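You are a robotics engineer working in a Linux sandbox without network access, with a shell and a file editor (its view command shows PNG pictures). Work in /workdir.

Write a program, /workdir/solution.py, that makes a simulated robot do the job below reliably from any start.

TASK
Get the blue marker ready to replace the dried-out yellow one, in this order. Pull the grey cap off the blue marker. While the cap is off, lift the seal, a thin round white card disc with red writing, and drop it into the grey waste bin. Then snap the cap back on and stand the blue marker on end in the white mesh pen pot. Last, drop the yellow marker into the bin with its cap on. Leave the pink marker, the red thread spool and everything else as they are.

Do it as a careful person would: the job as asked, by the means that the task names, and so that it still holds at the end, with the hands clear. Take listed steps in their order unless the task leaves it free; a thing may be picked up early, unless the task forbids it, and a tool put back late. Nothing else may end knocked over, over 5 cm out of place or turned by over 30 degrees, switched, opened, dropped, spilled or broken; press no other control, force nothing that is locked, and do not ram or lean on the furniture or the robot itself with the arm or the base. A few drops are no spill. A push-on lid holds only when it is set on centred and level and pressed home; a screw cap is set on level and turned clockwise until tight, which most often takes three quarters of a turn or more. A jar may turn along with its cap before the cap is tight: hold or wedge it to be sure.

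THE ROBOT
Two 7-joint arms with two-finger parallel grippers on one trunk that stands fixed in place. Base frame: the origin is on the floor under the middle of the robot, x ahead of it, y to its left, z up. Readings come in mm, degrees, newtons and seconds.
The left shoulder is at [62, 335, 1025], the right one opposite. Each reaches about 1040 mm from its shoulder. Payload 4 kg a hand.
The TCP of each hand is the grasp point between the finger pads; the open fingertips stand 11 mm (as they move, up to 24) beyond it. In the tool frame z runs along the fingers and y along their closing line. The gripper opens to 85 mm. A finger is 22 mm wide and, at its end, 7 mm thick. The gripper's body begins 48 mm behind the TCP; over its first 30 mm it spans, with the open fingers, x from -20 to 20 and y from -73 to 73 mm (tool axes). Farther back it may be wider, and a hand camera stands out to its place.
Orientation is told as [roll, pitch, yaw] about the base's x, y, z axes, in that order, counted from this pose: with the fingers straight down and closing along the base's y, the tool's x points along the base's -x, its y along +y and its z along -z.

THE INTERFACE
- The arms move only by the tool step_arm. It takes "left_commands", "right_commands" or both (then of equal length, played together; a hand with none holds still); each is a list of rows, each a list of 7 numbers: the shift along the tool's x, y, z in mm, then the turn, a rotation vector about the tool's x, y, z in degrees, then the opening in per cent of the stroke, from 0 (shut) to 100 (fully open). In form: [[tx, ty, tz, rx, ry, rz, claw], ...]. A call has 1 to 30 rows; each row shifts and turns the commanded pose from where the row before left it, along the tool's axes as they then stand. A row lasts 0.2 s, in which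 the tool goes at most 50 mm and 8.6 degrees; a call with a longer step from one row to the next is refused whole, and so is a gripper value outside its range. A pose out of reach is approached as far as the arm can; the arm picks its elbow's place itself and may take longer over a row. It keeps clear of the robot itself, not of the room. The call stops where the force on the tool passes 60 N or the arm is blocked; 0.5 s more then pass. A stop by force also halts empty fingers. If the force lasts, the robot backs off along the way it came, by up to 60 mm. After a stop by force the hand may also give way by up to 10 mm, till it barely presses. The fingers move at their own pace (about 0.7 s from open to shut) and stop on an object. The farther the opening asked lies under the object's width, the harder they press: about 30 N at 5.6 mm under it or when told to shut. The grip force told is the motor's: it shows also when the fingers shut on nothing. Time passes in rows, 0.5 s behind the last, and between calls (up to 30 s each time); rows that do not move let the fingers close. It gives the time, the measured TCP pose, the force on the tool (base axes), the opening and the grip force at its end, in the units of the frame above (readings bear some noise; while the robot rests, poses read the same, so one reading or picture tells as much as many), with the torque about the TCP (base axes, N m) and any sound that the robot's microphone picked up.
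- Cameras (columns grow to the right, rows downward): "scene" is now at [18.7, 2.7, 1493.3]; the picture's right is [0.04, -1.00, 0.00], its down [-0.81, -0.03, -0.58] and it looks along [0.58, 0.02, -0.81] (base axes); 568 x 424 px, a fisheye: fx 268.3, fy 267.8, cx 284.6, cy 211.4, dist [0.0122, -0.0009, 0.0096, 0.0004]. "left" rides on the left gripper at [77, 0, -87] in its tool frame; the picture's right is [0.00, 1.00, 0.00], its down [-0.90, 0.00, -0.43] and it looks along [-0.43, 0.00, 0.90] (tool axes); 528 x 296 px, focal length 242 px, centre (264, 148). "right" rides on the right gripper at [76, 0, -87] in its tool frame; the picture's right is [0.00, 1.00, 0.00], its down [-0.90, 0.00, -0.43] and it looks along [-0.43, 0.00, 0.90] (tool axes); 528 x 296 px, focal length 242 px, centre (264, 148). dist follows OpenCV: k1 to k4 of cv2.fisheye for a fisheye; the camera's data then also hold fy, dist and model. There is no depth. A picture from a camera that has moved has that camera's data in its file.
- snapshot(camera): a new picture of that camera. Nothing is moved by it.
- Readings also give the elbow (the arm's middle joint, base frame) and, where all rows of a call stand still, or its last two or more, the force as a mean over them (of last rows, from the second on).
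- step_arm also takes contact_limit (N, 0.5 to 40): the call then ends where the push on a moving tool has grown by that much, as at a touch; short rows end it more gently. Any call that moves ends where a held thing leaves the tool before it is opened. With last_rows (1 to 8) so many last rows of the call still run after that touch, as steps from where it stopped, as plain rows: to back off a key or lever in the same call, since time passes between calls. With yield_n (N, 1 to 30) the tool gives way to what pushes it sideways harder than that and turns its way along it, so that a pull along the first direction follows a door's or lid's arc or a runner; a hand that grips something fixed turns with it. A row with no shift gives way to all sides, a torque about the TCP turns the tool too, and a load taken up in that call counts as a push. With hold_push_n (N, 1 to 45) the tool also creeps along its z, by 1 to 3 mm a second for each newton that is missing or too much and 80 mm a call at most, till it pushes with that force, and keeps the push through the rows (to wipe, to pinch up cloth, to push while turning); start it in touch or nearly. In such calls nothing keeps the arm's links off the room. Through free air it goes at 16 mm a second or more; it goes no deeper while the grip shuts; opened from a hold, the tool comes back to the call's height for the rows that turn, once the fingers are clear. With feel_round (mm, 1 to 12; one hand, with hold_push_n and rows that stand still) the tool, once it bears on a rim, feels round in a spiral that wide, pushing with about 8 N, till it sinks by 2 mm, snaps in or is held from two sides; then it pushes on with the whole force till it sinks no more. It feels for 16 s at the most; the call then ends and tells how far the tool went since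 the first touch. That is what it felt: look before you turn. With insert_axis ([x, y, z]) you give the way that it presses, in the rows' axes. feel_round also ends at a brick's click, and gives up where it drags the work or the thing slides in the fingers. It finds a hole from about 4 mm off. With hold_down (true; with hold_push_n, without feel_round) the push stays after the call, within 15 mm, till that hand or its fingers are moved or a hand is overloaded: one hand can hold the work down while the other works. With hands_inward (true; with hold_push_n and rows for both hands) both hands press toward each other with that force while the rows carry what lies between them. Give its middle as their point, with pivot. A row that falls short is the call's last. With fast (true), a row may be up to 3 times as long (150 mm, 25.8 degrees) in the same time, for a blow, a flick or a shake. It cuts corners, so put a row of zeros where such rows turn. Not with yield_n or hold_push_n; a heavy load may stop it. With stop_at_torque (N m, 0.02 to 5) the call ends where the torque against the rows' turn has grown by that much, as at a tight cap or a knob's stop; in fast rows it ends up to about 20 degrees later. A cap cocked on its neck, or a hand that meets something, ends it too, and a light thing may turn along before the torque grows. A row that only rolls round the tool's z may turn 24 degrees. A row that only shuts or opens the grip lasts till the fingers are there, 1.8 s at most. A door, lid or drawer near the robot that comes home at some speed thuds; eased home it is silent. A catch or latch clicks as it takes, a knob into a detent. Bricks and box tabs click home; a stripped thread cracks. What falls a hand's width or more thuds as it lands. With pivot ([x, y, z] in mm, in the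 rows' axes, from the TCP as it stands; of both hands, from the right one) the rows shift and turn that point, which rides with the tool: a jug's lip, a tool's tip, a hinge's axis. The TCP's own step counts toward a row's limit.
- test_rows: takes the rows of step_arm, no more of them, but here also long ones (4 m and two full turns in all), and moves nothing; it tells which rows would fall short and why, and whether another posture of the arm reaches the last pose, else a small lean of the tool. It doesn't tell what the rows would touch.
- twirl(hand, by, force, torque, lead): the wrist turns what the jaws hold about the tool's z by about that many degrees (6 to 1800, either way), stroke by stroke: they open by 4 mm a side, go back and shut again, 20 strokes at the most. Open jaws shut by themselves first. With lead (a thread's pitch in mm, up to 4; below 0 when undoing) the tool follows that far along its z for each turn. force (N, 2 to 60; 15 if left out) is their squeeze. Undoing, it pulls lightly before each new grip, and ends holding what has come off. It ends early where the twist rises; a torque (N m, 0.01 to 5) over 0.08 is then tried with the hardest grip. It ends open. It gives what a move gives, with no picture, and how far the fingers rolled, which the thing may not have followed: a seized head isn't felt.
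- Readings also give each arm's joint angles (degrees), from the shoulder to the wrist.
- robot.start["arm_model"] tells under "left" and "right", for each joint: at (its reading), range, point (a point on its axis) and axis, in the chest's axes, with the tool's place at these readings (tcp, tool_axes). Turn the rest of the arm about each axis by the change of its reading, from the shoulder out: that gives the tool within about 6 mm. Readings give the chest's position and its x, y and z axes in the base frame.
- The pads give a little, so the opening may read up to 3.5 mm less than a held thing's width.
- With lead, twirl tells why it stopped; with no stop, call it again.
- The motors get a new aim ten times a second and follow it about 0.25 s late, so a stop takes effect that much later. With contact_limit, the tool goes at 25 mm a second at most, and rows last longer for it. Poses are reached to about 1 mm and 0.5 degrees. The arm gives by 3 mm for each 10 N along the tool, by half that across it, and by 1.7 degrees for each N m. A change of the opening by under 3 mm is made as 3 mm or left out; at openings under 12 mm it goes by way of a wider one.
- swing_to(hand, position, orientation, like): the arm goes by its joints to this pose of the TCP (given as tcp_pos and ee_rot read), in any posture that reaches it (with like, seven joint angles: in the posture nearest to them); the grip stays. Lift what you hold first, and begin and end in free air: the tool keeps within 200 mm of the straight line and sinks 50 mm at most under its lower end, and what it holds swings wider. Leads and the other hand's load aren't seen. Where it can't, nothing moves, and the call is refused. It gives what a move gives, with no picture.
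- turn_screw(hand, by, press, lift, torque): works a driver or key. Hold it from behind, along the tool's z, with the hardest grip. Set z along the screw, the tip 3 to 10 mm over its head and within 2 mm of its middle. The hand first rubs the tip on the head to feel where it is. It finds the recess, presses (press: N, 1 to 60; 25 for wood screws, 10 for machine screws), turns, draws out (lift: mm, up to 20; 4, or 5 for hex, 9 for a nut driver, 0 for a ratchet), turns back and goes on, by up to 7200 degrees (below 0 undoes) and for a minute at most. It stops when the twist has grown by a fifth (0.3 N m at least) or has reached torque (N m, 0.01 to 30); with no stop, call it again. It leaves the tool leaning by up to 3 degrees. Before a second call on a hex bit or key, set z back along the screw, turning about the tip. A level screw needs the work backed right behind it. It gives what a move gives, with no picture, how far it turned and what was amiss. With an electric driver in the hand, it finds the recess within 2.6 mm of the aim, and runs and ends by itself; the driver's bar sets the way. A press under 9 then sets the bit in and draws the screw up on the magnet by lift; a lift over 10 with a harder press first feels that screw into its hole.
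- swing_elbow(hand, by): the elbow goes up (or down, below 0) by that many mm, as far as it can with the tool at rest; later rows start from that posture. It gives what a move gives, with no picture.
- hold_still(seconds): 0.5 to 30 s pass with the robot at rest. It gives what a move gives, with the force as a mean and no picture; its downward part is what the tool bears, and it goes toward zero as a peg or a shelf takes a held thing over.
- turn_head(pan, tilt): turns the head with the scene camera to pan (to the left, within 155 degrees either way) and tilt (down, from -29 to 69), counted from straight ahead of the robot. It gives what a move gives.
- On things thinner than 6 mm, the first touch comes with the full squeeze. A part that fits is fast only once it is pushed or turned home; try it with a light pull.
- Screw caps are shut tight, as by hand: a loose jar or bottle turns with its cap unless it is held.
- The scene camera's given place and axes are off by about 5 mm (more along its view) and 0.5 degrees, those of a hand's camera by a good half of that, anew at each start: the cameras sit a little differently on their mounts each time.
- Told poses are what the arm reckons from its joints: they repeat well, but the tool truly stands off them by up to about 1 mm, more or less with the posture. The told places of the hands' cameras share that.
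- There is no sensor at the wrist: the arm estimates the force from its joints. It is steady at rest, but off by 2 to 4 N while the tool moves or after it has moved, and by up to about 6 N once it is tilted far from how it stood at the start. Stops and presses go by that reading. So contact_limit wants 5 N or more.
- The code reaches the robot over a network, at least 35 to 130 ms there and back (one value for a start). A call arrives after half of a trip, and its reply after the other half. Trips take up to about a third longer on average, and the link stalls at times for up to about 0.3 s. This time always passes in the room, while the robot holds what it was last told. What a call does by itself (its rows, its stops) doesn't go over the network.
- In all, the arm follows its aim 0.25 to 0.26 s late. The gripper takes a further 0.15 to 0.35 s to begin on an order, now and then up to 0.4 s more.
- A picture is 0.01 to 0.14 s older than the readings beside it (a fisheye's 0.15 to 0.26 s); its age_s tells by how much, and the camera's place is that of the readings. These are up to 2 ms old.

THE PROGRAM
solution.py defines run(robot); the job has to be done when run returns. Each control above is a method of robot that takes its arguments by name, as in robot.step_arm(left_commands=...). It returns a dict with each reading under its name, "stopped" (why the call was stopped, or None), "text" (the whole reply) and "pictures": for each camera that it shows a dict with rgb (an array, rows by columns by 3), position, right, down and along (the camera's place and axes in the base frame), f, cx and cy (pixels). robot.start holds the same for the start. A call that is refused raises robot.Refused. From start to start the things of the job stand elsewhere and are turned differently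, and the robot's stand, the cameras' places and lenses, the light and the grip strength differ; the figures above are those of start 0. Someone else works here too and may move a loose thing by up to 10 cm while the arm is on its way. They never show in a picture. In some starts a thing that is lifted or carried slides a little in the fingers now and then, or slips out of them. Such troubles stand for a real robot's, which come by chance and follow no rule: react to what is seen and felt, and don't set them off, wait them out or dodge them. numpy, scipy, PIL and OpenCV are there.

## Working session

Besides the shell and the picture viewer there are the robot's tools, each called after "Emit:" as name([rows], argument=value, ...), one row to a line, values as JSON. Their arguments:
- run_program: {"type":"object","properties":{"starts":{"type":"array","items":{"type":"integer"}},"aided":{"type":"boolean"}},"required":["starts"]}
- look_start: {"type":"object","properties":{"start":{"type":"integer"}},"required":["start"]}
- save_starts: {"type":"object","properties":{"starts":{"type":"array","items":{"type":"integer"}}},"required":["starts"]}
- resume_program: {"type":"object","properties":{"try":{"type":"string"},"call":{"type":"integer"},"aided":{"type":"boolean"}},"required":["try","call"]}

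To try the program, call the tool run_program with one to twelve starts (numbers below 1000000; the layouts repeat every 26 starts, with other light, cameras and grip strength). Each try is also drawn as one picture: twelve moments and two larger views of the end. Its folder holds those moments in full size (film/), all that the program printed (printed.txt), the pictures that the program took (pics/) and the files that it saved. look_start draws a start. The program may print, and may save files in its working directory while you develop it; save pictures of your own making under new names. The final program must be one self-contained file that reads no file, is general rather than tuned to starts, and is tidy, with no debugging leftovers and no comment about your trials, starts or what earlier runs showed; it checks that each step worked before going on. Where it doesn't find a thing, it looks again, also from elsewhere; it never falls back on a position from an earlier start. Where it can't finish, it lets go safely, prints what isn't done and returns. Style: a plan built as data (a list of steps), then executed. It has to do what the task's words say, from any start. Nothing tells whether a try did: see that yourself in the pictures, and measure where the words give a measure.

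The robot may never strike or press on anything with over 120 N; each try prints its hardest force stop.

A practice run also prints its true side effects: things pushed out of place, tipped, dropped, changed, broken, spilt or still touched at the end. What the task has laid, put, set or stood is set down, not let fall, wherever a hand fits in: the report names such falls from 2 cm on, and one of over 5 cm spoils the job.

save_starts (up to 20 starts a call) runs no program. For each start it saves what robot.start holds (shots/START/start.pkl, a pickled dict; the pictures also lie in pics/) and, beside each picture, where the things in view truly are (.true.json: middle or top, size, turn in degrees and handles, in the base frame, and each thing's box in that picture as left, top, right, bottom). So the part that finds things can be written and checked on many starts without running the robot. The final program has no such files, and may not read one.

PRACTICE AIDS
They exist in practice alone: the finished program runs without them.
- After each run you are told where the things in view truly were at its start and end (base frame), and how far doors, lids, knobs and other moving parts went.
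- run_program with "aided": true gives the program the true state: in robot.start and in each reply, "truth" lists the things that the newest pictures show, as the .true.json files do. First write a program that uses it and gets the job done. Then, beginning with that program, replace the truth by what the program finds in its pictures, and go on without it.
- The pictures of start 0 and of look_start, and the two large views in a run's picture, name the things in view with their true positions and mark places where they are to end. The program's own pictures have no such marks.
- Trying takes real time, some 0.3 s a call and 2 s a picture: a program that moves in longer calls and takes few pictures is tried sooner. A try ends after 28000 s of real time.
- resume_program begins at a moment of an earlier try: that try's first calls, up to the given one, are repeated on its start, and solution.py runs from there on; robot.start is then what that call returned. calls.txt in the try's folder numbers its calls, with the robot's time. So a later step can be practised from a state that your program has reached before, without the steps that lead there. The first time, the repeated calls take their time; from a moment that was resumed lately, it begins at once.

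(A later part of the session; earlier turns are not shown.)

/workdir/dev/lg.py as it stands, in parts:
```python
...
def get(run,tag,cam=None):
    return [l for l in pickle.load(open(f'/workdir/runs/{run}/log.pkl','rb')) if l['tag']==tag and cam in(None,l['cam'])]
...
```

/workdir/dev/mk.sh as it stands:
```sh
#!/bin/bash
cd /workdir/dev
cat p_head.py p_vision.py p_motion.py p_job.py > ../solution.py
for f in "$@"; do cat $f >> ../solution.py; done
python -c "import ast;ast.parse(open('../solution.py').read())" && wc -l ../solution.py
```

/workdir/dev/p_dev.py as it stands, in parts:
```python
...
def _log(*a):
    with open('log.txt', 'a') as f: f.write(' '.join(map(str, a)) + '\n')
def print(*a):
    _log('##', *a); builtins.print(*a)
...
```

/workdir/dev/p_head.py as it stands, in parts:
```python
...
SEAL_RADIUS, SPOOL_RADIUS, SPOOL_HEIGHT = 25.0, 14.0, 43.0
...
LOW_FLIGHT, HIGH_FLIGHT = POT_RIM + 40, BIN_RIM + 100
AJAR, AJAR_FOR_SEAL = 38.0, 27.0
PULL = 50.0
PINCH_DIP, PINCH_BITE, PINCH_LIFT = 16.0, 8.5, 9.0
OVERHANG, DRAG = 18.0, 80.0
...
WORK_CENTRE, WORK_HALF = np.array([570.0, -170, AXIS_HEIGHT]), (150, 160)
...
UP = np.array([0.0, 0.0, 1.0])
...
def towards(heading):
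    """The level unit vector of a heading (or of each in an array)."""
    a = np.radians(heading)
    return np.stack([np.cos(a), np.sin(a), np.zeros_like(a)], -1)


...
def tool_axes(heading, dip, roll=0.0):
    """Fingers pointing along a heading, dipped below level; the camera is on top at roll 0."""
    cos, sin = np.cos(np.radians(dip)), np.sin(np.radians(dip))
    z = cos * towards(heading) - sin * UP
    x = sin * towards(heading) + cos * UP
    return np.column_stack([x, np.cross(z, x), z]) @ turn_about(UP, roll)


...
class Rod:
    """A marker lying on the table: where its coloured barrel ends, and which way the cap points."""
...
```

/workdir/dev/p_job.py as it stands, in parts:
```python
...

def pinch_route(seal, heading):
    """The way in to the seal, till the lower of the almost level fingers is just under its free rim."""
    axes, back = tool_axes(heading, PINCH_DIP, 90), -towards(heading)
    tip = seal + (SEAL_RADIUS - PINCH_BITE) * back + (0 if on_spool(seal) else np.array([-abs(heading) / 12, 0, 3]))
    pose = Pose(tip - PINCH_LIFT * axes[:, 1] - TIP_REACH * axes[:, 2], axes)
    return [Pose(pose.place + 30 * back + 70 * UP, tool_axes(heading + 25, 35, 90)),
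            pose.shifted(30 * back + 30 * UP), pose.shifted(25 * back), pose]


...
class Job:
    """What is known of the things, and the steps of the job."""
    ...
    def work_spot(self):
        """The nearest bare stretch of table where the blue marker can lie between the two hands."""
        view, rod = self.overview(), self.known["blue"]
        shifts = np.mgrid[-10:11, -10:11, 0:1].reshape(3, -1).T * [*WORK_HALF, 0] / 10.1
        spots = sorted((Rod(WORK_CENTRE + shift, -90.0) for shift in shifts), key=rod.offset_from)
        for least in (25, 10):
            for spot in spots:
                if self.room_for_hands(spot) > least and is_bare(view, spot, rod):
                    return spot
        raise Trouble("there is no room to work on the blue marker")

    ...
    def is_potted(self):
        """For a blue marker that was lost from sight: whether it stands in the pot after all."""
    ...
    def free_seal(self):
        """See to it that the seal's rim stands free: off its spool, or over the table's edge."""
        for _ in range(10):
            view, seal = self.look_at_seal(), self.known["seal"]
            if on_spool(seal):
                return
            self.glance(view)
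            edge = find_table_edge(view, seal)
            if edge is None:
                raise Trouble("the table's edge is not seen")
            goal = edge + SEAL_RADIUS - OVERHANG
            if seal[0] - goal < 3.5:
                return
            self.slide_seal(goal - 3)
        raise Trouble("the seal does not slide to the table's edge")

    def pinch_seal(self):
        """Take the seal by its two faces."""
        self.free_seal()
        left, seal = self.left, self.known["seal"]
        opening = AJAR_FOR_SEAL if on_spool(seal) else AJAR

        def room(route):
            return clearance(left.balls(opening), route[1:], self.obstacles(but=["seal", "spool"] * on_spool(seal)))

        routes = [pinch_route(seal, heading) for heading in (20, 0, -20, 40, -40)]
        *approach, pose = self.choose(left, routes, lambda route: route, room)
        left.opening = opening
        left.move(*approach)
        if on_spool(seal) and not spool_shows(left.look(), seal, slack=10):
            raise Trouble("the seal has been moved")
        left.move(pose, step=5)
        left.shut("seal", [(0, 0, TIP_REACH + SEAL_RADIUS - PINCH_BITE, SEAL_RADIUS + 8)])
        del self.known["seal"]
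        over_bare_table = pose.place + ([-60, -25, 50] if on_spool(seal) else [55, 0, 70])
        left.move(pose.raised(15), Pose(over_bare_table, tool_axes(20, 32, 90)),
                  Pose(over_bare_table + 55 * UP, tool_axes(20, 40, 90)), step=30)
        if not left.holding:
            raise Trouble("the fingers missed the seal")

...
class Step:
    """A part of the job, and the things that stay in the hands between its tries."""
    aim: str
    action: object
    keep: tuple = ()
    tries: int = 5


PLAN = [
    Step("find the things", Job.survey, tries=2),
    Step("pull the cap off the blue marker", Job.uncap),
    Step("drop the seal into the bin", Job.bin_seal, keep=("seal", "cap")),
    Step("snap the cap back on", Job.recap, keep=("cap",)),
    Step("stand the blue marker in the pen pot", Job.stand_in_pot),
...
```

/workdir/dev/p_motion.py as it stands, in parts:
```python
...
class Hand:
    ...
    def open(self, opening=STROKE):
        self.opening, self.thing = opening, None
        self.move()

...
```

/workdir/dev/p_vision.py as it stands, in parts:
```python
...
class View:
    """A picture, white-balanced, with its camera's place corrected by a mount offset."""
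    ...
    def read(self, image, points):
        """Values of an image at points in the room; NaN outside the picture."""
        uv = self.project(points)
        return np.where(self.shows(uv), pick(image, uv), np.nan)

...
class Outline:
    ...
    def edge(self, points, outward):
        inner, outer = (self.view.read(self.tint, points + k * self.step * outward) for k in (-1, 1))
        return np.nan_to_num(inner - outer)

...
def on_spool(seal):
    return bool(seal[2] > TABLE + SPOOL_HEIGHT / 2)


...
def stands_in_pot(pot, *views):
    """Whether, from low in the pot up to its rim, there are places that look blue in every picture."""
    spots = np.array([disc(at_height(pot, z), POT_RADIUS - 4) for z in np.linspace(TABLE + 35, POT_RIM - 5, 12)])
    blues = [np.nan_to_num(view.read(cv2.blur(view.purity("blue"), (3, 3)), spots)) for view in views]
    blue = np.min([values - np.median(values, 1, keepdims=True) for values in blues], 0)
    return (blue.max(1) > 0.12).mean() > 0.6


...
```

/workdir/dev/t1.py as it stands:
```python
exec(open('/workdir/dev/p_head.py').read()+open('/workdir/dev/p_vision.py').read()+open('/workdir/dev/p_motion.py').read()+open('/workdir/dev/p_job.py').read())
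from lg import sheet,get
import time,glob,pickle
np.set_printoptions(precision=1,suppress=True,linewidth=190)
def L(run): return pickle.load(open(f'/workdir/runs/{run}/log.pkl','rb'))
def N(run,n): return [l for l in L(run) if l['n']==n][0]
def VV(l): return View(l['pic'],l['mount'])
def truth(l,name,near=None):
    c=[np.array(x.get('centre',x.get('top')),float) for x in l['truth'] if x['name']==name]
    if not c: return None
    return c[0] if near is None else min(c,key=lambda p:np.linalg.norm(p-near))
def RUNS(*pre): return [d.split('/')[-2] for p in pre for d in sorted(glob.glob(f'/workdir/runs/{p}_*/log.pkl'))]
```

```bash
cd /workdir/dev; sed -i 's/return (blue.max(1) > 0.12).mean() > 0.6/return (blue.max(1) > 0.17).mean() > 0.6/' p_vision.py; cat > f_pot.py <<'E'

_sip = Job.stand_in_pot
def _sip2(self):
    _sip(self); _log('## CHECK potted', self.is_potted())
PLAN[4] = Step(PLAN[4].aim, _sip2)
E
./mk.sh p_dev.py f_pre.py f_pot.py
```

```text
1449 ../solution.py
```

Emit:
run_program(starts=[146,148,149,151,152,153], aided=true)

```text
start 146: the program ran to its end; ended at 208 s after 189 calls; force stops 0; side effects: none; picture: runs/026_start146/film.png
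truly, at the start (base frame, mm): marker middle [600.0, -202.0, 768.0], turned -90.0 degrees; round greeting topper middle [600.0, -60.0, 803.0], turned -90.0 degrees; pen pot top [670.0, -436.0, 764.0], turned 163.0 degrees; marker middle [580.0, 38.0, 768.0], turned -90.0 degrees; waste bin middle [560.0, 250.0, 895.0], turned -90.0 degrees
truly, at the end (base frame, mm): marker middle [670.0, -435.0, 829.0], turned 101.0 degrees; round greeting topper middle [544.0, 252.0, 764.0], turned -121.0 degrees; bin top [560.0, 250.0, 764.0], turned -90.0 degrees; pen pot top [670.0, -436.0, 764.0], turned 163.0 degrees; marker middle [550.0, 236.0, 772.0], turned 174.0 degrees; marker cap middle [670.0, -435.0, 886.0], turned 101.0 degrees; waste bin middle [560.0, 250.0, 895.0], turned -90.0 degrees; pen pot middle [670.0, -436.0, 809.0], turned 163.0 degrees
truly, parts that move: gift box lip turns from 0 (shut) to 36 (open) degrees: -0 at the start, -0 to -0 on the way, -0 at the end; tapered flap turns from 90 (shut) to -2 (open) degrees: -2 at the start, -2 to -2 on the way, -2 at the end; gift box side turns from 0 (shut) to 10 (open) degrees: 0 at the start, 0 to 0 on the way, 0 at the end; square flap turns from 90 (shut) to 6 (open) degrees: 6 at the start, 6 to 6 on the way, 6 at the end; rhinestone pack end turns from -30 (shut) to 30 (open) degrees: 16.5 at the start, 16.5 to 16.5 on the way, 16.5 at the end; gift box lip turns from 0 (shut) to 36 (open) degrees: -0 at the start, -0 to -0 on the way, -0 at the end; gift box lip turns from 0 (shut) to 36 (open) degrees: -0 at the start, -0 to -0 on the way, -0 at the end
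FAULT ['drop', 'yellow', 13]
PRE blue [ 561.9 -251.1  768. ] -108
PRE yellow [519.5  53.  768. ] -102
Could not drop the yellow marker into the bin: INJECTED: the held thing left the tool.
The job is done.

start 148: the program ran to its end; ended at 295 s after 263 calls; force stops 0; side effects: none; picture: runs/026_start148/film.png
truly, at the start (base frame, mm): marker middle [550.0, -152.0, 768.0], turned -90.0 degrees; round greeting topper middle [550.0, -10.0, 803.0], turned -90.0 degrees; pen pot top [500.0, -533.0, 764.0], turned -116.0 degrees; marker middle [530.0, 88.0, 768.0], turned -90.0 degrees; waste bin middle [521.0, 325.0, 895.0], turned -96.0 degrees
truly, at the end (base frame, mm): marker middle [502.0, -525.0, 829.0], turned -84.0 degrees; round greeting topper middle [502.0, 322.0, 764.0], turned -112.0 degrees; bin top [521.0, 325.0, 764.0], turned -96.0 degrees; pen pot top [500.0, -533.0, 764.0], turned -116.0 degrees; marker middle [568.0, 315.0, 772.0], turned 166.0 degrees; marker cap middle [502.0, -525.0, 886.0], turned -84.0 degrees; waste bin middle [521.0, 325.0, 895.0], turned -96.0 degrees; pen pot middle [500.0, -533.0, 809.0], turned -116.0 degrees
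truly, parts that move: gift box lip turns from 0 (shut) to 36 (open) degrees: -0 at the start, -0 to -0 on the way, -0 at the end; tapered flap turns from 90 (shut) to -2 (open) degrees: -2 at the start, -2 to -2 on the way, -2 at the end; gift box side turns from 0 (shut) to 10 (open) degrees: 0 at the start, 0 to 0 on the way, 0 at the end; square flap turns from 90 (shut) to 6 (open) degrees: 6 at the start, 6 to 6 on the way, 6 at the end; rhinestone pack end turns from -30 (shut) to 30 (open) degrees: 16.5 at the start, -16.1 to 16.6 on the way, 16.6 at the end; gift box lip turns from 0 (shut) to 36 (open) degrees: -0 at the start, -0 to -0 on the way, -0 at the end; square flap turns from 90 (shut) to 5 (open) degrees: 5 at the start, 5 to 5 on the way, 5 at the end
FAULT ['drop', 'blue', 12]
PRE blue [ 621.9 -206.4  768. ] -101
PRE yellow [625.   90.5 768. ] -94
Could not stand the blue marker in the pen pot: INJECTED: the held thing left the tool.
The job is done.

start 149: the program ran to its end; ended at 301 s after 241 calls; force stops 0; side effects: none; picture: runs/026_start149/film.png
truly, at the start (base frame, mm): marker middle [600.0, -152.0, 768.0], turned -90.0 degrees; round greeting topper middle [600.0, -10.0, 803.0], turned -90.0 degrees; pen pot top [590.0, -502.0, 764.0], turned -109.0 degrees; marker middle [580.0, 88.0, 768.0], turned -90.0 degrees; waste bin middle [560.0, 300.0, 895.0], turned -90.0 degrees
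truly, at the end (base frame, mm): marker middle [589.0, -505.0, 829.0], turned 92.0 degrees; round greeting topper middle [542.0, 300.0, 764.0], turned -114.0 degrees; bin top [560.0, 300.0, 764.0], turned -90.0 degrees; pen pot top [590.0, -502.0, 764.0], turned -109.0 degrees; marker middle [576.0, 314.0, 772.0], turned -138.0 degrees; marker cap middle [589.0, -505.0, 886.0], turned 92.0 degrees; waste bin middle [560.0, 300.0, 895.0], turned -90.0 degrees; pen pot middle [590.0, -502.0, 809.0], turned -109.0 degrees
truly, parts that move: gift box lip turns from 0 (shut) to 36 (open) degrees: -0 at the start, -0 to -0 on the way, -0 at the end; tapered flap turns from 90 (shut) to -2 (open) degrees: -2 at the start, -2 to -2 on the way, -2 at the end; gift box side turns from 0 (shut) to 10 (open) degrees: 0 at the start, 0 to 0 on the way, 0 at the end; square flap turns from 90 (shut) to 6 (open) degrees: 6 at the start, 6 to 6 on the way, 6 at the end; rhinestone pack end turns from -30 (shut) to 30 (open) degrees: 16.5 at the start, 16.5 to 16.5 on the way, 16.5 at the end; gift box lip turns from 0 (shut) to 36 (open) degrees: -0 at the start, -0 to -0 on the way, -0 at the end; gift box lip turns from 0 (shut) to 36 (open) degrees: -0 at the start, -0 to -0 on the way, -0 at the end; card blank front turns from 0 (shut) to 150 (open) degrees: 30 at the start, 30 to 30 on the way, 30 at the end
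FAULT ['drop', 'blue', 4]
PRE blue [ 605.1 -208.4  768. ] -108
PRE yellow [524.5 115.5 768. ] -175
Could not stand the blue marker in the pen pot: INJECTED: the held thing left the tool.
The job is done.

start 151: the program ran to its end; ended at 539 s after 412 calls; force stops 0; side effects: none; picture: runs/026_start151/film.png
truly, at the start (base frame, mm): marker middle [650.0, -152.0, 768.0], turned -90.0 degrees; round greeting topper middle [650.0, -10.0, 803.0], turned -90.0 degrees; pen pot top [543.0, -477.0, 764.0], turned 162.0 degrees; marker middle [630.0, 88.0, 768.0], turned -90.0 degrees
truly, at the end (base frame, mm): marker middle [545.0, -474.0, 829.0], turned 4.0 degrees; round greeting topper middle [579.0, 300.0, 764.0], turned -87.0 degrees; bin top [610.0, 300.0, 764.0], turned -90.0 degrees; pen pot top [543.0, -477.0, 764.0], turned 162.0 degrees; marker middle [660.0, 295.0, 772.0], turned 172.0 degrees; marker cap middle [545.0, -474.0, 886.0], turned 4.0 degrees; waste bin middle [610.0, 300.0, 895.0], turned -90.0 degrees; pen pot middle [543.0, -477.0, 809.0], turned 162.0 degrees
truly, parts that move: gift box lip turns from 0 (shut) to 36 (open) degrees: -0 at the start, -0 to -0 on the way, -0 at the end; tapered flap turns from 90 (shut) to -2 (open) degrees: -2 at the start, -2 to -2 on the way, -2 at the end; gift box side turns from 0 (shut) to 10 (open) degrees: 0 at the start, 0 to 0 on the way, 0 at the end; square flap turns from 90 (shut) to 6 (open) degrees: 6 at the start, 6 to 6 on the way, 6 at the end; rhinestone pack end turns from -30 (shut) to 30 (open) degrees: 16.5 at the start, 16.5 to 16.5 on the way, 16.5 at the end; gift box lip turns from 0 (shut) to 36 (open) degrees: -0 at the start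, -0 to -0 on the way, -0 at the end; gift box lip turns from 0 (shut) to 36 (open) degrees: -0 at the start, -0 to -0 on the way, -0 at the end; square flap turns from 90 (shut) to 5 (open) degrees: 5 at the start, 5 to 5 on the way, 5 at the end
FAULT ['drop', 'blue', 11]
PRE blue [ 566.5 -121.5  768. ] -98
PRE yellow [691.6  92.2 768. ] -70
Could not drop the seal into the bin: stopped in row 12 (left hand): the held thing left the tool; the commanded pose is now the measured one.
Could not drop the seal into the bin: stopped in row 5 (left hand): the held thing left the tool; the commanded pose is now the measured one.
Could not drop the seal into the bin: stopped in row 5 (left hand): the held thing left the tool; the commanded pose is now the measured one.
Could not stand the blue marker in the pen pot: INJECTED: the held thing left the tool.
Could not drop the yellow marker into the bin: the yellow marker has been moved.
The job is done.

start 152: the program ran to its end; ended at 346 s after 305 calls; force stops 0; side effects: none; picture: runs/026_start152/film.png
truly, at the start (base frame, mm): marker middle [650.0, -152.0, 768.0], turned -90.0 degrees; round greeting topper middle [650.0, -10.0, 803.0], turned -90.0 degrees; pen pot top [539.0, -407.0, 764.0], turned 145.0 degrees; marker middle [630.0, 88.0, 768.0], turned -90.0 degrees
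truly, at the end (base frame, mm): marker middle [539.0, -409.0, 829.0], turned 101.0 degrees; round greeting topper middle [564.0, 301.0, 764.0], turned -36.0 degrees; bin top [575.0, 297.0, 764.0], turned -90.0 degrees; pen pot top [539.0, -407.0, 764.0], turned 145.0 degrees; marker middle [596.0, 314.0, 772.0], turned 9.0 degrees; marker cap middle [539.0, -409.0, 886.0], turned 102.0 degrees; waste bin middle [575.0, 297.0, 895.0], turned -90.0 degrees; pen pot middle [539.0, -407.0, 809.0], turned 145.0 degrees
truly, parts that move: gift box lip turns from 0 (shut) to 36 (open) degrees: -0 at the start, -0 to -0 on the way, -0 at the end; tapered flap turns from 90 (shut) to -2 (open) degrees: -2 at the start, -2 to -2 on the way, -2 at the end; gift box side turns from 0 (shut) to 10 (open) degrees: 0 at the start, 0 to 0 on the way, 0 at the end; square flap turns from 90 (shut) to 6 (open) degrees: 6 at the start, 6 to 6 on the way, 6 at the end; rhinestone pack end turns from -30 (shut) to 30 (open) degrees: 16.5 at the start, 16.5 to 16.5 on the way, 16.5 at the end; gift box lip turns from 0 (shut) to 36 (open) degrees: -0 at the start, -0 to -0 on the way, -0 at the end; card blank front turns from 0 (shut) to 150 (open) degrees: 30 at the start, 30 to 30 on the way, 30 at the end
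FAULT ['drop', 'yellow', 11]
PRE blue [ 582.5 -153.   768. ] 8
PRE yellow [588.1 113.7 768. ] -77
Could not drop the yellow marker into the bin: INJECTED: the held thing left the tool.
Could not drop the yellow marker into the bin: the yellow marker is not where it was.
The job is done.

start 153: the program ran to its end; ended at 330 s after 306 calls; force stops 0; side effects: none; picture: runs/026_start153/film.png
truly, at the start (base frame, mm): marker middle [600.0, -152.0, 768.0], turned -90.0 degrees; round greeting topper middle [600.0, -10.0, 803.0], turned -90.0 degrees; pen pot top [621.0, -393.0, 764.0], turned -179.0 degrees; marker middle [580.0, 88.0, 768.0], turned -90.0 degrees
truly, at the end (base frame, mm): marker middle [625.0, -394.0, 829.0], turned 104.0 degrees; round greeting topper middle [536.0, 332.0, 764.0], turned -44.0 degrees; bin top [567.0, 333.0, 764.0], turned 92.0 degrees; pen pot top [621.0, -393.0, 764.0], turned -179.0 degrees; marker middle [578.0, 331.0, 772.0], turned -1.0 degrees; marker cap middle [625.0, -394.0, 886.0], turned 104.0 degrees; waste bin middle [567.0, 333.0, 895.0], turned 92.0 degrees; pen pot middle [621.0, -393.0, 809.0], turned -179.0 degrees
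truly, parts that move: gift box lip turns from 0 (shut) to 36 (open) degrees: -0 at the start, -0 to -0 on the way, -0 at the end; tapered flap turns from 90 (shut) to -2 (open) degrees: -2 at the start, -2 to -2 on the way, -2 at the end; gift box side turns from 0 (shut) to 10 (open) degrees: 0 at the start, 0 to 0 on the way, 0 at the end; square flap turns from 90 (shut) to 6 (open) degrees: 6 at the start, 6 to 6 on the way, 6 at the end; rhinestone pack end turns from -30 (shut) to 30 (open) degrees: 16.5 at the start, 16.5 to 16.5 on the way, 16.5 at the end; gift box lip turns from 0 (shut) to 36 (open) degrees: -0 at the start, -0 to -0 on the way, -0 at the end; gift box lip turns from 0 (shut) to 36 (open) degrees: -0 at the start, -0 to -0 on the way, -0 at the end
FAULT ['drop', 'yellow', 7]
PRE blue [ 667.  -169.3  768. ] -80
PRE yellow [520.6  68.5 768. ] -85
Could not drop the seal into the bin: stopped in row 14 (left hand): the held thing left the tool; the commanded pose is now the measured one.
Could not drop the yellow marker into the bin: INJECTED: the held thing left the tool.
The job is done.
```

```bash
cd /workdir/runs; grep -h "CHECK" 026_*/log.txt; awk '/look_at_seal/{f=1} f' 026_start151/log.txt | grep -v " test " | grep -n "pinch\|##\|= sight\|= edge\|left the tool\|snap" | cut -c1-210 | head -64
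```

```text
## CHECK potted True
## CHECK potted True
## CHECK potted True
## CHECK potted True
## CHECK potted True
## CHECK potted True
2:90 snap left sight<look_at_seal<free_seal marker cap[551, -227, 769]/5.0/90
3:   = sight  [649.6 -10.3 803. ]
4:92 l pinch_seal<bin_seal<_run 98.9 [587.3  -9.6 818.5] F [-1.9, -0.6, 0.9] w 27.2 q [100  93  72 112  -6 -14   0]
5:93 snap left pinch_seal<bin_seal<_run
6:94 l pinch_seal<bin_seal<_run 100.7 [612.5 -10.2 817.8] F [-1.0, -1.0, 1.4] w 27.2 q [ 96  93  72 109  -6 -14   1]
7:95 l shut<pinch_seal<bin_seal 102.2 [612.5 -10.2 817.9] F [-1.1, -1.2, 1.5] w 0.5 q [ 96  93  72 109  -6 -14   1]
8:96 l pinch_seal<bin_seal<_run 104.2 [552.9 -34.6 923.4] F [-1.1, -1.1, 1.3] w 0.5 q [91 56 61 91  2 36 15]
9:99 l travel<carry_seal<bin_seal 107.4 [ 592.9  198.7 1129.7] F [-2.1, -0.9, -0.5] w 0.0 q [ 89  21  76 101  18  35  36] heard: thud stopped in row 12 (left hand): the held thing left the tool; the commanded p
10:## Could not drop the seal into the bin: stopped in row 12 (left hand): the held thing left the tool; the commanded pose is now the measured one.
17:108 snap left sight<hover_over_bin<is_binned round gree[611, 164, 760]/-68.0/180
18:   = sight  [ 609.6  298.5 1030. ]
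20:110 snap scene overview<locate<sight
22:113 snap left look_from<locate<sight
27:120 snap left sight<look_at_seal<free_seal
28:   = sight  [611.  163.5 760. ]
29:   = edge 470.7705431783037
32:125 l slide_seal<free_seal<pinch_seal 146.9 [611.3 160.8 786.7] F [-1.4, -1.4, 0.0] w 0.0 q [36 62 14 60 15 73 56] stopped in row 18 (left hand): the force on the tool changed by as much as was asked; the co
38:132 snap left sight<look_at_seal<free_seal round gree[543, 166, 760]/-68.0/180
39:   = sight  [542.9 165.4 760. ]
40:   = edge 470.19270823579006
43:137 l slide_seal<free_seal<pinch_seal 163.4 [542.8 164.  786.4] F [1.0, -0.4, 0.6] w 0.0 q [40 56 13 77 16 66 50] stopped in row 18 (left hand): the force on the tool changed by as much as was asked; the com
49:144 snap left sight<look_at_seal<free_seal round gree[483, 167, 760]/-66.0/180
50:   = sight  [482.5 166.2 760. ]
51:   = edge 470.24206309285404
54:149 l slide_seal<free_seal<pinch_seal 179.5 [482.8 171.5 786.4] F [-1.0, -1.9, 0.7] w 0.0 q [35 44  8 98 11 47 54] stopped in row 17 (left hand): the force on the tool changed by as much as was asked; the co
60:156 snap left sight<look_at_seal<free_seal round gree[477, 166, 760]/-66.0/180
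61:   = sight  [476.5 165.4 760. ]
62:   = edge 470.2998255918368
63:158 l pinch_seal<bin_seal<_run 192.2 [416.4 144.6 778.1] F [-2.4, -1.2, -1.1] w 38.5 q [  88   72   16  128   88   56 -109]
64:159 l pinch_seal<bin_seal<_run 193.8 [440.7 153.6 778.1] F [0.4, -1.0, -0.8] w 38.5 q [  86   73   19  128   93   54 -110]
65:160 l shut<pinch_seal<bin_seal 195.2 [440.6 153.5 778.1] F [0.4, -1.0, -0.8] w 0.5 q [  86   73   19  128   93   54 -111]
66:161 l pinch_seal<bin_seal<_run 197.3 [496.  152.3 903.6] F [-0.6, -1.1, 1.5] w 0.5 q [ 72  32  29 127  83  31 -55]
67:164 l travel<carry_seal<bin_seal 199.6 [ 484.    75.6 1026.2] F [-1.3, -0.2, 0.3] w 0.0 q [39 17 -6 95 28 57 12] heard: thud stopped in row 5 (left hand): the held thing left the tool; the commanded pose is 
68:## Could not drop the seal into the bin: stopped in row 5 (left hand): the held thing left the tool; the commanded pose is now the measured one.
75:173 snap left sight<hover_over_bin<is_binned round gree[536, 121, 760]/-72.0/0
76:   = sight  [ 609.8  298.6 1030. ]
79:176 snap left look_from<locate<sight
84:183 snap left sight<look_at_seal<free_seal
85:   = sight  [535.8 120.7 760. ]
86:   = edge 470.57152929618417
89:188 l slide_seal<free_seal<pinch_seal 231.5 [535.8 120.  784.2] F [-1.1, -0.5, 1.7] w 0.0 q [25 46  2 90 -2 44 68] stopped in row 18 (left hand): the force on the tool changed by as much as was asked; the co
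95:195 snap left sight<look_at_seal<free_seal round gree[487, 121, 760]/-72.0/0
96:   = sight  [487.  120.6 760. ]
97:   = edge 469.7784745685926
100:200 l slide_seal<free_seal<pinch_seal 247.2 [487.5 120.1 784.2] F [-0.6, 0.5, 0.9] w 0.0 q [ 27  42   2 100  -1  39  65] stopped in row 18 (left hand): the force on the tool changed by as much as was asked;
106:207 snap left sight<look_at_seal<free_seal round gree[477, 122, 760]/-72.0/0
107:   = sight  [476.7 121.2 760. ]
108:   = edge 469.983547611189
109:209 l pinch_seal<bin_seal<_run 259.3 [416.3 100.4 777.2] F [0.1, 0.4, 0.8] w 37.5 q [ 96  73  24 121  77  48 -96]
110:210 l pinch_seal<bin_seal<_run 261.0 [440.5 109.3 778.1] F [-1.0, 0.9, -0.2] w 37.5 q [ 94  74  27 122  82  46 -99]
111:211 l shut<pinch_seal<bin_seal 262.4 [440.5 109.3 778. ] F [-1.0, 1.2, 0.1] w 0.5 q [ 94  74  27 122  82  46 -99]
112:212 l pinch_seal<bin_seal<_run 263.9 [495.5 108.4 859.5] F [-0.6, -0.9, 0.4] w 0.0 q [ 79  46  30 124  87  34 -72] stopped in row 5 (left hand): the held thing left the tool; the commanded pose is now the m
113:## Could not drop the seal into the bin: stopped in row 5 (left hand): the held thing left the tool; the commanded pose is now the measured one.
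120:221 snap left sight<hover_over_bin<is_binned round gree[478, 115, 760]/-62.0/0
121:   = sight  [ 609.5  299.2 1030. ]
124:224 snap left look_from<locate<sight
129:231 snap left sight<look_at_seal<free_seal
130:   = sight  [477.5 114.3 760. ]
131:   = edge 469.70876412973513
132:233 l pinch_seal<bin_seal<_run 300.6 [417.7  93.9 778.2] F [-2.8, -0.9, 0.8] w 38.5 q [ 96  72  25 120  76  48 -94]
133:234 l pinch_seal<bin_seal<_run 303.0 [441.6 101.3 777.7] F [-1.6, 0.5, -0.3] w 38.5 q [ 94  73  27 120  80  46 -96]
134:235 l shut<pinch_seal<bin_seal 304.7 [440.6 101.6 777.9] F [-0.9, 0.1, -0.1] w 0.5 q [ 94  73  27 120  80  46 -96]
135:236 l pinch_seal<bin_seal<_run 306.6 [496.  101.3 903.5] F [-1.5, 0.0, -0.3] w 0.5 q [ 67  33  16 120  76  41 -50]
138:242 snap left sight<hover_over_bin<drop_into_bin round gree[616, 298, 1087]/-92.0/81
```

```bash
cd /workdir/runs; grep -H "left the tool" 0[12]*/log.txt | grep -v "INJECTED\|##" | awk '{printf "%s %s %s %s ", $1,$2,$3,$4; for(i=5;i<=NF;i++) if($i=="row") printf "row %s", $(i+1); print ""}' | sed 's/log.txt//' ; echo; for r in 011 012 013 017 018 019 022 024 025 026; do echo -n "$r: seal pinches "; cat ${r}_*/log.txt | grep -c "shut<pinch"; done
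```

```text
013_start104/:42 l travel<hover_over_bin<drop_into_bin 47.5 row 17
015_start104/:44 l travel<sight<hover_over_bin 50.4 row 11
017_start104/:107 l pinch_seal<bin_seal 114.3 row 3
017_start104/:143 l pinch_seal<bin_seal 163.7 row 3
017_start104/:212 r travel<sight<hover_by_pot 251.8 row 3
017_start121/:97 r travel<sight<hover_by_pot 106.3 row 4
017_start124/:129 l pinch_seal<bin_seal 150.4 row 5
017_start127/:26 l travel<set_down<make_room 24.6 row 7
018_start206/:66 l travel<sight<hover_over_bin 76.7 row 14
018_start206/:155 l pinch_seal<bin_seal 169.9 row 3
018_start206/:187 l drop_into_bin<bin_seal 218.1 row 3
019_start127/:174 l travel<sight<hover_over_bin 205.4 row 6
022_start132/:135 l pinch_seal<bin_seal 167.9 row 7
022_start133/:130 l travel<carry_seal<bin_seal 158.1 row 5
022_start133/:235 r travel<sight<hover_by_pot 281.8 row 4
024_start140/:66 l drop_into_bin<bin_seal 66.6 row 3
024_start142/:104 r recap 110.8 row 1
026_start151/:99 l travel<carry_seal<bin_seal 107.4 row 12
026_start151/:164 l travel<carry_seal<bin_seal 199.6 row 5
026_start151/:212 l pinch_seal<bin_seal<_run 263.9 row 5
026_start153/:113 l travel<carry_seal<bin_seal 107.6 row 14

011: seal pinches 8
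012: seal pinches 12
013: seal pinches 12
017: seal pinches 17
018: seal pinches 12
019: seal pinches 10
022: seal pinches 17
024: seal pinches 6
025: seal pinches 5
026: seal pinches 10
```

```bash
cd /workdir/dev; cat > t45.py <<'E'
exec(open('t1.py').read())
for r in RUNS('013','017','018','022','024','025','026'):
    for l in L(r):
        if l['tag'].startswith('sight<hover_over_bin<drop') or l['tag'].startswith('hover_over_bin<drop'):
            s=truth(l,'round greeting topper')
            if s is None or s[2]<1000: continue
            v=View(l['pic']); p=(s-v.tcp)@v.tool_axes
            print(r[:3],r[9:],np.round(p).astype(int),end='; ')
E
python t45.py
```

```text
013 100 [-1  0 39]; 013 101 [ 0 -1 41]; 013 102 [ 0  0 40]; 013 103 [-2  0 40]; 013 105 [ 1  1 39]; 013 106 [ 3  1 40]; 013 107 [-1  1 41]; 013 108 [ 0 -1 45]; 013 109 [ 1  1 40]; 013 110 [ 1  1 40]; 013 111 [ 0  1 38]; 017 104 [-3  0 42]; 017 123 [ 1  0 42]; 017 124 [-2  1 44]; 017 125 [ 0  0 41]; 018 200 [-1  0 41]; 018 201 [-1  0 41]; 018 202 [ 1  1 40]; 018 203 [ 1  1 39]; 018 204 [-1  0 39]; 018 205 [-2  0 40]; 018 206 [ 2  0 47]; 018 207 [ 1  0 41]; 018 208 [ 0  2 39]; 018 209 [-2 -1 40]; 022 131 [-2  2 46]; 022 132 [ 0  0 42]; 022 133 [ 0  0 41]; 022 134 [ 0  1 41]; 022 135 [ 0  0 42]; 022 137 [ 0  0 41]; 022 138 [ 1  1 40]; 024 140 [-1  1 44]; 024 140 [-1  1 44]; 024 141 [ 0  2 44]; 024 141 [ 0  1 43]; 024 142 [ 0  0 40]; 024 142 [ 1  0 40]; 024 143 [ 1  0 38]; 024 143 [ 1 -1 38]; 024 144 [-1  3 46]; 024 144 [-1  2 47]; 024 145 [-1  0 40]; 024 145 [-1  1 40]; 025 147 [ 0 -1 40]; 025 148 [-1  0 40]; 025 150 [ 2  0 40]; 025 151 [-1  0 40]; 025 153 [-1 -1 44]; 026 146 [-1  0 40]; 026 148 [-1  0 41]; 026 149 [ 1  0 41]; 026 151 [ 0  1 44]; 026 152 [ 2  0 40]; 026 153 [-2  0 44]; 
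```

```bash
cd /workdir/runs; awk '/Could not stand/{f=1} f' 026_start148/log.txt | grep -v " test " | cut -c1-190 | sed -n 8,42p; cd ../dev; python - <<'E'
exec(open('t1.py').read())
seen={}
for l in L('026_start148'):
    for t in l['truth'] or []:
        if 'rhine' in t['name']: seen.setdefault((t['name'],tuple(np.round(t.get('centre',t.get('top'))))),l['n'])
print(seen)
E
```

```text
167 snap right sight<hover_by_pot<is_potted marker[678, -628, 768]/143.0/90 marker cap[644, -674, 768]/143.0/90
   = sight  [ 500.3 -528.5  764. ]
168 r is_potted<stand_in_pot<_sip2 181.8 [ 505.7 -437.4  969.2] F [1.3, 1.1, -0.4] w 85.0 q [36 39 28 96 38 70 55]
169 snap right is_potted<stand_in_pot<_sip2
171 r travel<go_home<is_potted 185.6 [ 479.9 -400.4 1169.5] F [1.1, -0.1, -0.5] w 85.0 q [ -5  16   7  65  -2  99 162]
172 r swing_home<go_home<is_potted 186.8 [ 479.8 -400.6 1169.7] F [0.9, -0.1, -0.8] w 85.0 q [-11  16  -2  65   1  99 159]
   = is_potted False 
174 snap scene overview<locate<make_room
176 l travel<look_from<locate 190.4 [ 520.4   59.4 1130.2] F [-0.2, 0.7, 0.8] w 85.0 q [30 30  5 51 -7 97 63]
177 snap left look_from<locate<make_room
179 l travel<go_home<look_from 193.1 [ 480.   300.  1219.4] F [1.1, -0.2, -0.8] w 85.0 q [  2  17  -3  54   1 109 156]
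180 l swing_home<go_home<look_from 193.9 [ 479.7  300.  1219.7] F [0.5, -0.4, -0.3] w 85.0 q [  2  17  -3  54   1 109 155]
182 l travel<look_from<locate 197.3 [ 539.9  -98.6 1080.3] F [0.4, 0.2, 0.2] w 85.0 q [ 35  39   2  48 -18  83  58]
183 snap left look_from<locate<make_room
185 l travel<go_home<look_from 200.9 [ 480.7  299.8 1219.5] F [-0.3, 0.5, 0.2] w 85.0 q [  1  17  -4  54   1 109 155]
186 l swing_home<go_home<look_from 202.6 [ 479.6  299.9 1219.6] F [0.1, 0.7, 0.2] w 85.0 q [  1  17  -4  54   1 109 155]
187 snap right look_from<locate<make_room
   = locate  [ 675.1 -622.3  768. ] -126.5
189 snap scene overview<make_room<stand_in_pot
191 snap scene overview<work_spot<make_room
   = work_spot Rod(shoulder=array([ 718.5, -328.4,  768. ]), heading=-90.0) 
   = carry_grip Grip(along=-39.0, turn=180, dip=90) 
195 r travel<take<make_room 208.7 [ 695.  -595.8  898.2] F [1.6, 0.1, 0.2] w 85.0 q [-19  63  16  29 -14  89  80]
196 snap right watch<take<make_room
   = watch  [ 679.2 -623.6  768. ] -126.8
197 r take<make_room<stand_in_pot 210.2 [ 679.3 -623.1  820.4] F [1.9, 0.6, -1.2] w 85.0 q [-20  65  17  40 -16  77  85]
198 snap right watch<take<make_room
   = watch  [ 679.4 -623.1  768. ] -126.7
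199 r take<make_room<stand_in_pot 211.9 [ 680.  -623.3  802.7] F [-0.2, -0.3, 0.1] w 37.4 q [-20  66  17  41 -16  75  85]
200 r take<make_room<stand_in_pot 214.0 [ 679.5 -623.4  785.8] F [1.1, 0.1, 0.7] w 37.4 q [-20  67  17  42 -16  73  85]
201 r shut<take<make_room 215.4 [ 679.6 -623.3  785.8] F [1.2, 0.1, 0.8] w 16.1 q [-20  67  17  42 -16  73  85]
203 r travel<set_down<make_room 218.6 [ 718.3 -288.8  826.2] F [0.5, 0.3, 0.6] w 16.1 q [  8  59  11  50 -10  71  92]
204 r set_down<make_room<stand_in_pot 221.2 [ 718.7 -289.3  790.9] F [-1.9, 0.2, 6.9] w 15.7 q [  7  62  10  52 -10  67  92]
205 r open<let_go<set_down 222.8 [ 718.8 -289.3  791. ] F [-0.1, 0.0, 0.2] w 37.4 q [  8  62  10  52 -10  67  91]
206 r let_go<set_down<make_room 224.3 [ 718.3 -289.7  856.2] F [0.6, -0.4, 0.9] w 37.4 q [ 7 58 10 48 -9 75 91]
{('rhinestone pack end', (np.float64(723.0), np.float64(-410.0), np.float64(766.0))): 22, ('pack of red rhinestones', (np.float64(775.0), np.float64(-384.0), np.float64(771.0))): 24, ('pack of red rhinestones', (np.float64(773.0), np.float64(-383.0), np.float64(771.0))): 213, ('rhinestone pack end', (np.float64(721.0), np.float64(-410.0), np.float64(766.0))): 213}
```

```bash
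cd /workdir/dev; python - <<'E'
def sub(f,a,b):
    s=open(f).read(); assert s.count(a)==1,(f,a,s.count(a)); open(f,'w').write(s.replace(a,b))
sub('p_job.py','''def pinch_route(seal, heading):
    """The way in to the seal, till the lower of the almost level fingers is just under its free rim."""
    axes, back = tool_axes(heading, PINCH_DIP, 90), -towards(heading)
    tip = seal + (SEAL_RADIUS - PINCH_BITE) * back + (0 if on_spool(seal) else np.array([-abs(heading) / 12, 0, 3]))
''','''def pinch_route(seal, support, heading):
    """The way in to the seal, till the lower of the almost level fingers is under its rim, just short of its support.

    The spool or the table reaches that far from the seal's middle toward the robot.
    """
    axes, back = tool_axes(heading, PINCH_DIP, 90), -towards(heading)
    if on_spool(seal):
        tip = seal + (support + PINCH_GAP) * back
    else:
        tip = seal + (support + PINCH_GAP + abs(heading) / 8) * back / -back[0] + 3 * UP
''')
sub('p_head.py','PINCH_DIP, PINCH_BITE, PINCH_LIFT = 16.0, 8.5, 9.0','PINCH_DIP, PINCH_GAP, PINCH_LIFT = 16.0, 2.5, 9.0')
sub('p_head.py','AJAR, AJAR_FOR_SEAL = 38.0, 27.0','AJAR, AJAR_AT_SPOOL, AJAR_AT_EDGE = 38.0, 27.0, 44.0')
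sub('p_job.py','''        """See to it that the seal's rim stands free: off its spool, or over the table's edge."""''',
'''        """See to it that the seal's rim stands free of its spool or the table. Gives the reach of that support."""''')
sub('p_job.py','''            if on_spool(seal):
                return
''','''            if on_spool(seal):
                return SPOOL_RADIUS
''')
sub('p_job.py','''            if seal[0] - goal < 3.5:
                return
''','''            if seal[0] - goal < 3.5:
                return max(seal[0] - edge, 5)
''')
sub('p_job.py','''        self.free_seal()
        left, seal = self.left, self.known["seal"]
        opening = AJAR_FOR_SEAL if on_spool(seal) else AJAR
''','''        support = self.free_seal()
        left, seal = self.left, self.known["seal"]
        opening = AJAR_AT_SPOOL if on_spool(seal) else AJAR_AT_EDGE
''')
sub('p_job.py','pinch_route(seal, heading) for','pinch_route(seal, support, heading) for')
sub('p_job.py','TIP_REACH + SEAL_RADIUS - PINCH_BITE, SEAL_RADIUS + 8','TIP_REACH + SPOOL_RADIUS + PINCH_GAP, SEAL_RADIUS + 8')
sub('p_job.py','''        spots = sorted((Rod(WORK_CENTRE + shift, -90.0) for shift in shifts), key=rod.offset_from)
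''','''        spots = [Rod(WORK_CENTRE + shift, -90.0) for shift in sorted(shifts, key=np.linalg.norm)]
''')
sub('p_job.py','"""The nearest bare stretch of table where the blue marker can lie between the two hands."""','"""A bare stretch of table where the blue marker can lie between the two hands."""')
sub('p_job.py','    tries: int = 5','    tries: int = 6')
sub('p_job.py','keep=("seal", "cap"))','keep=("seal", "cap"), tries=10)')
E
cat f_seal.py; ./mk.sh p_dev.py f_seal.py
```

```text
FAULTS = [lambda g: ['drop', 'seal', int(g.integers(2, 17))]]
1428 ../solution.py
```

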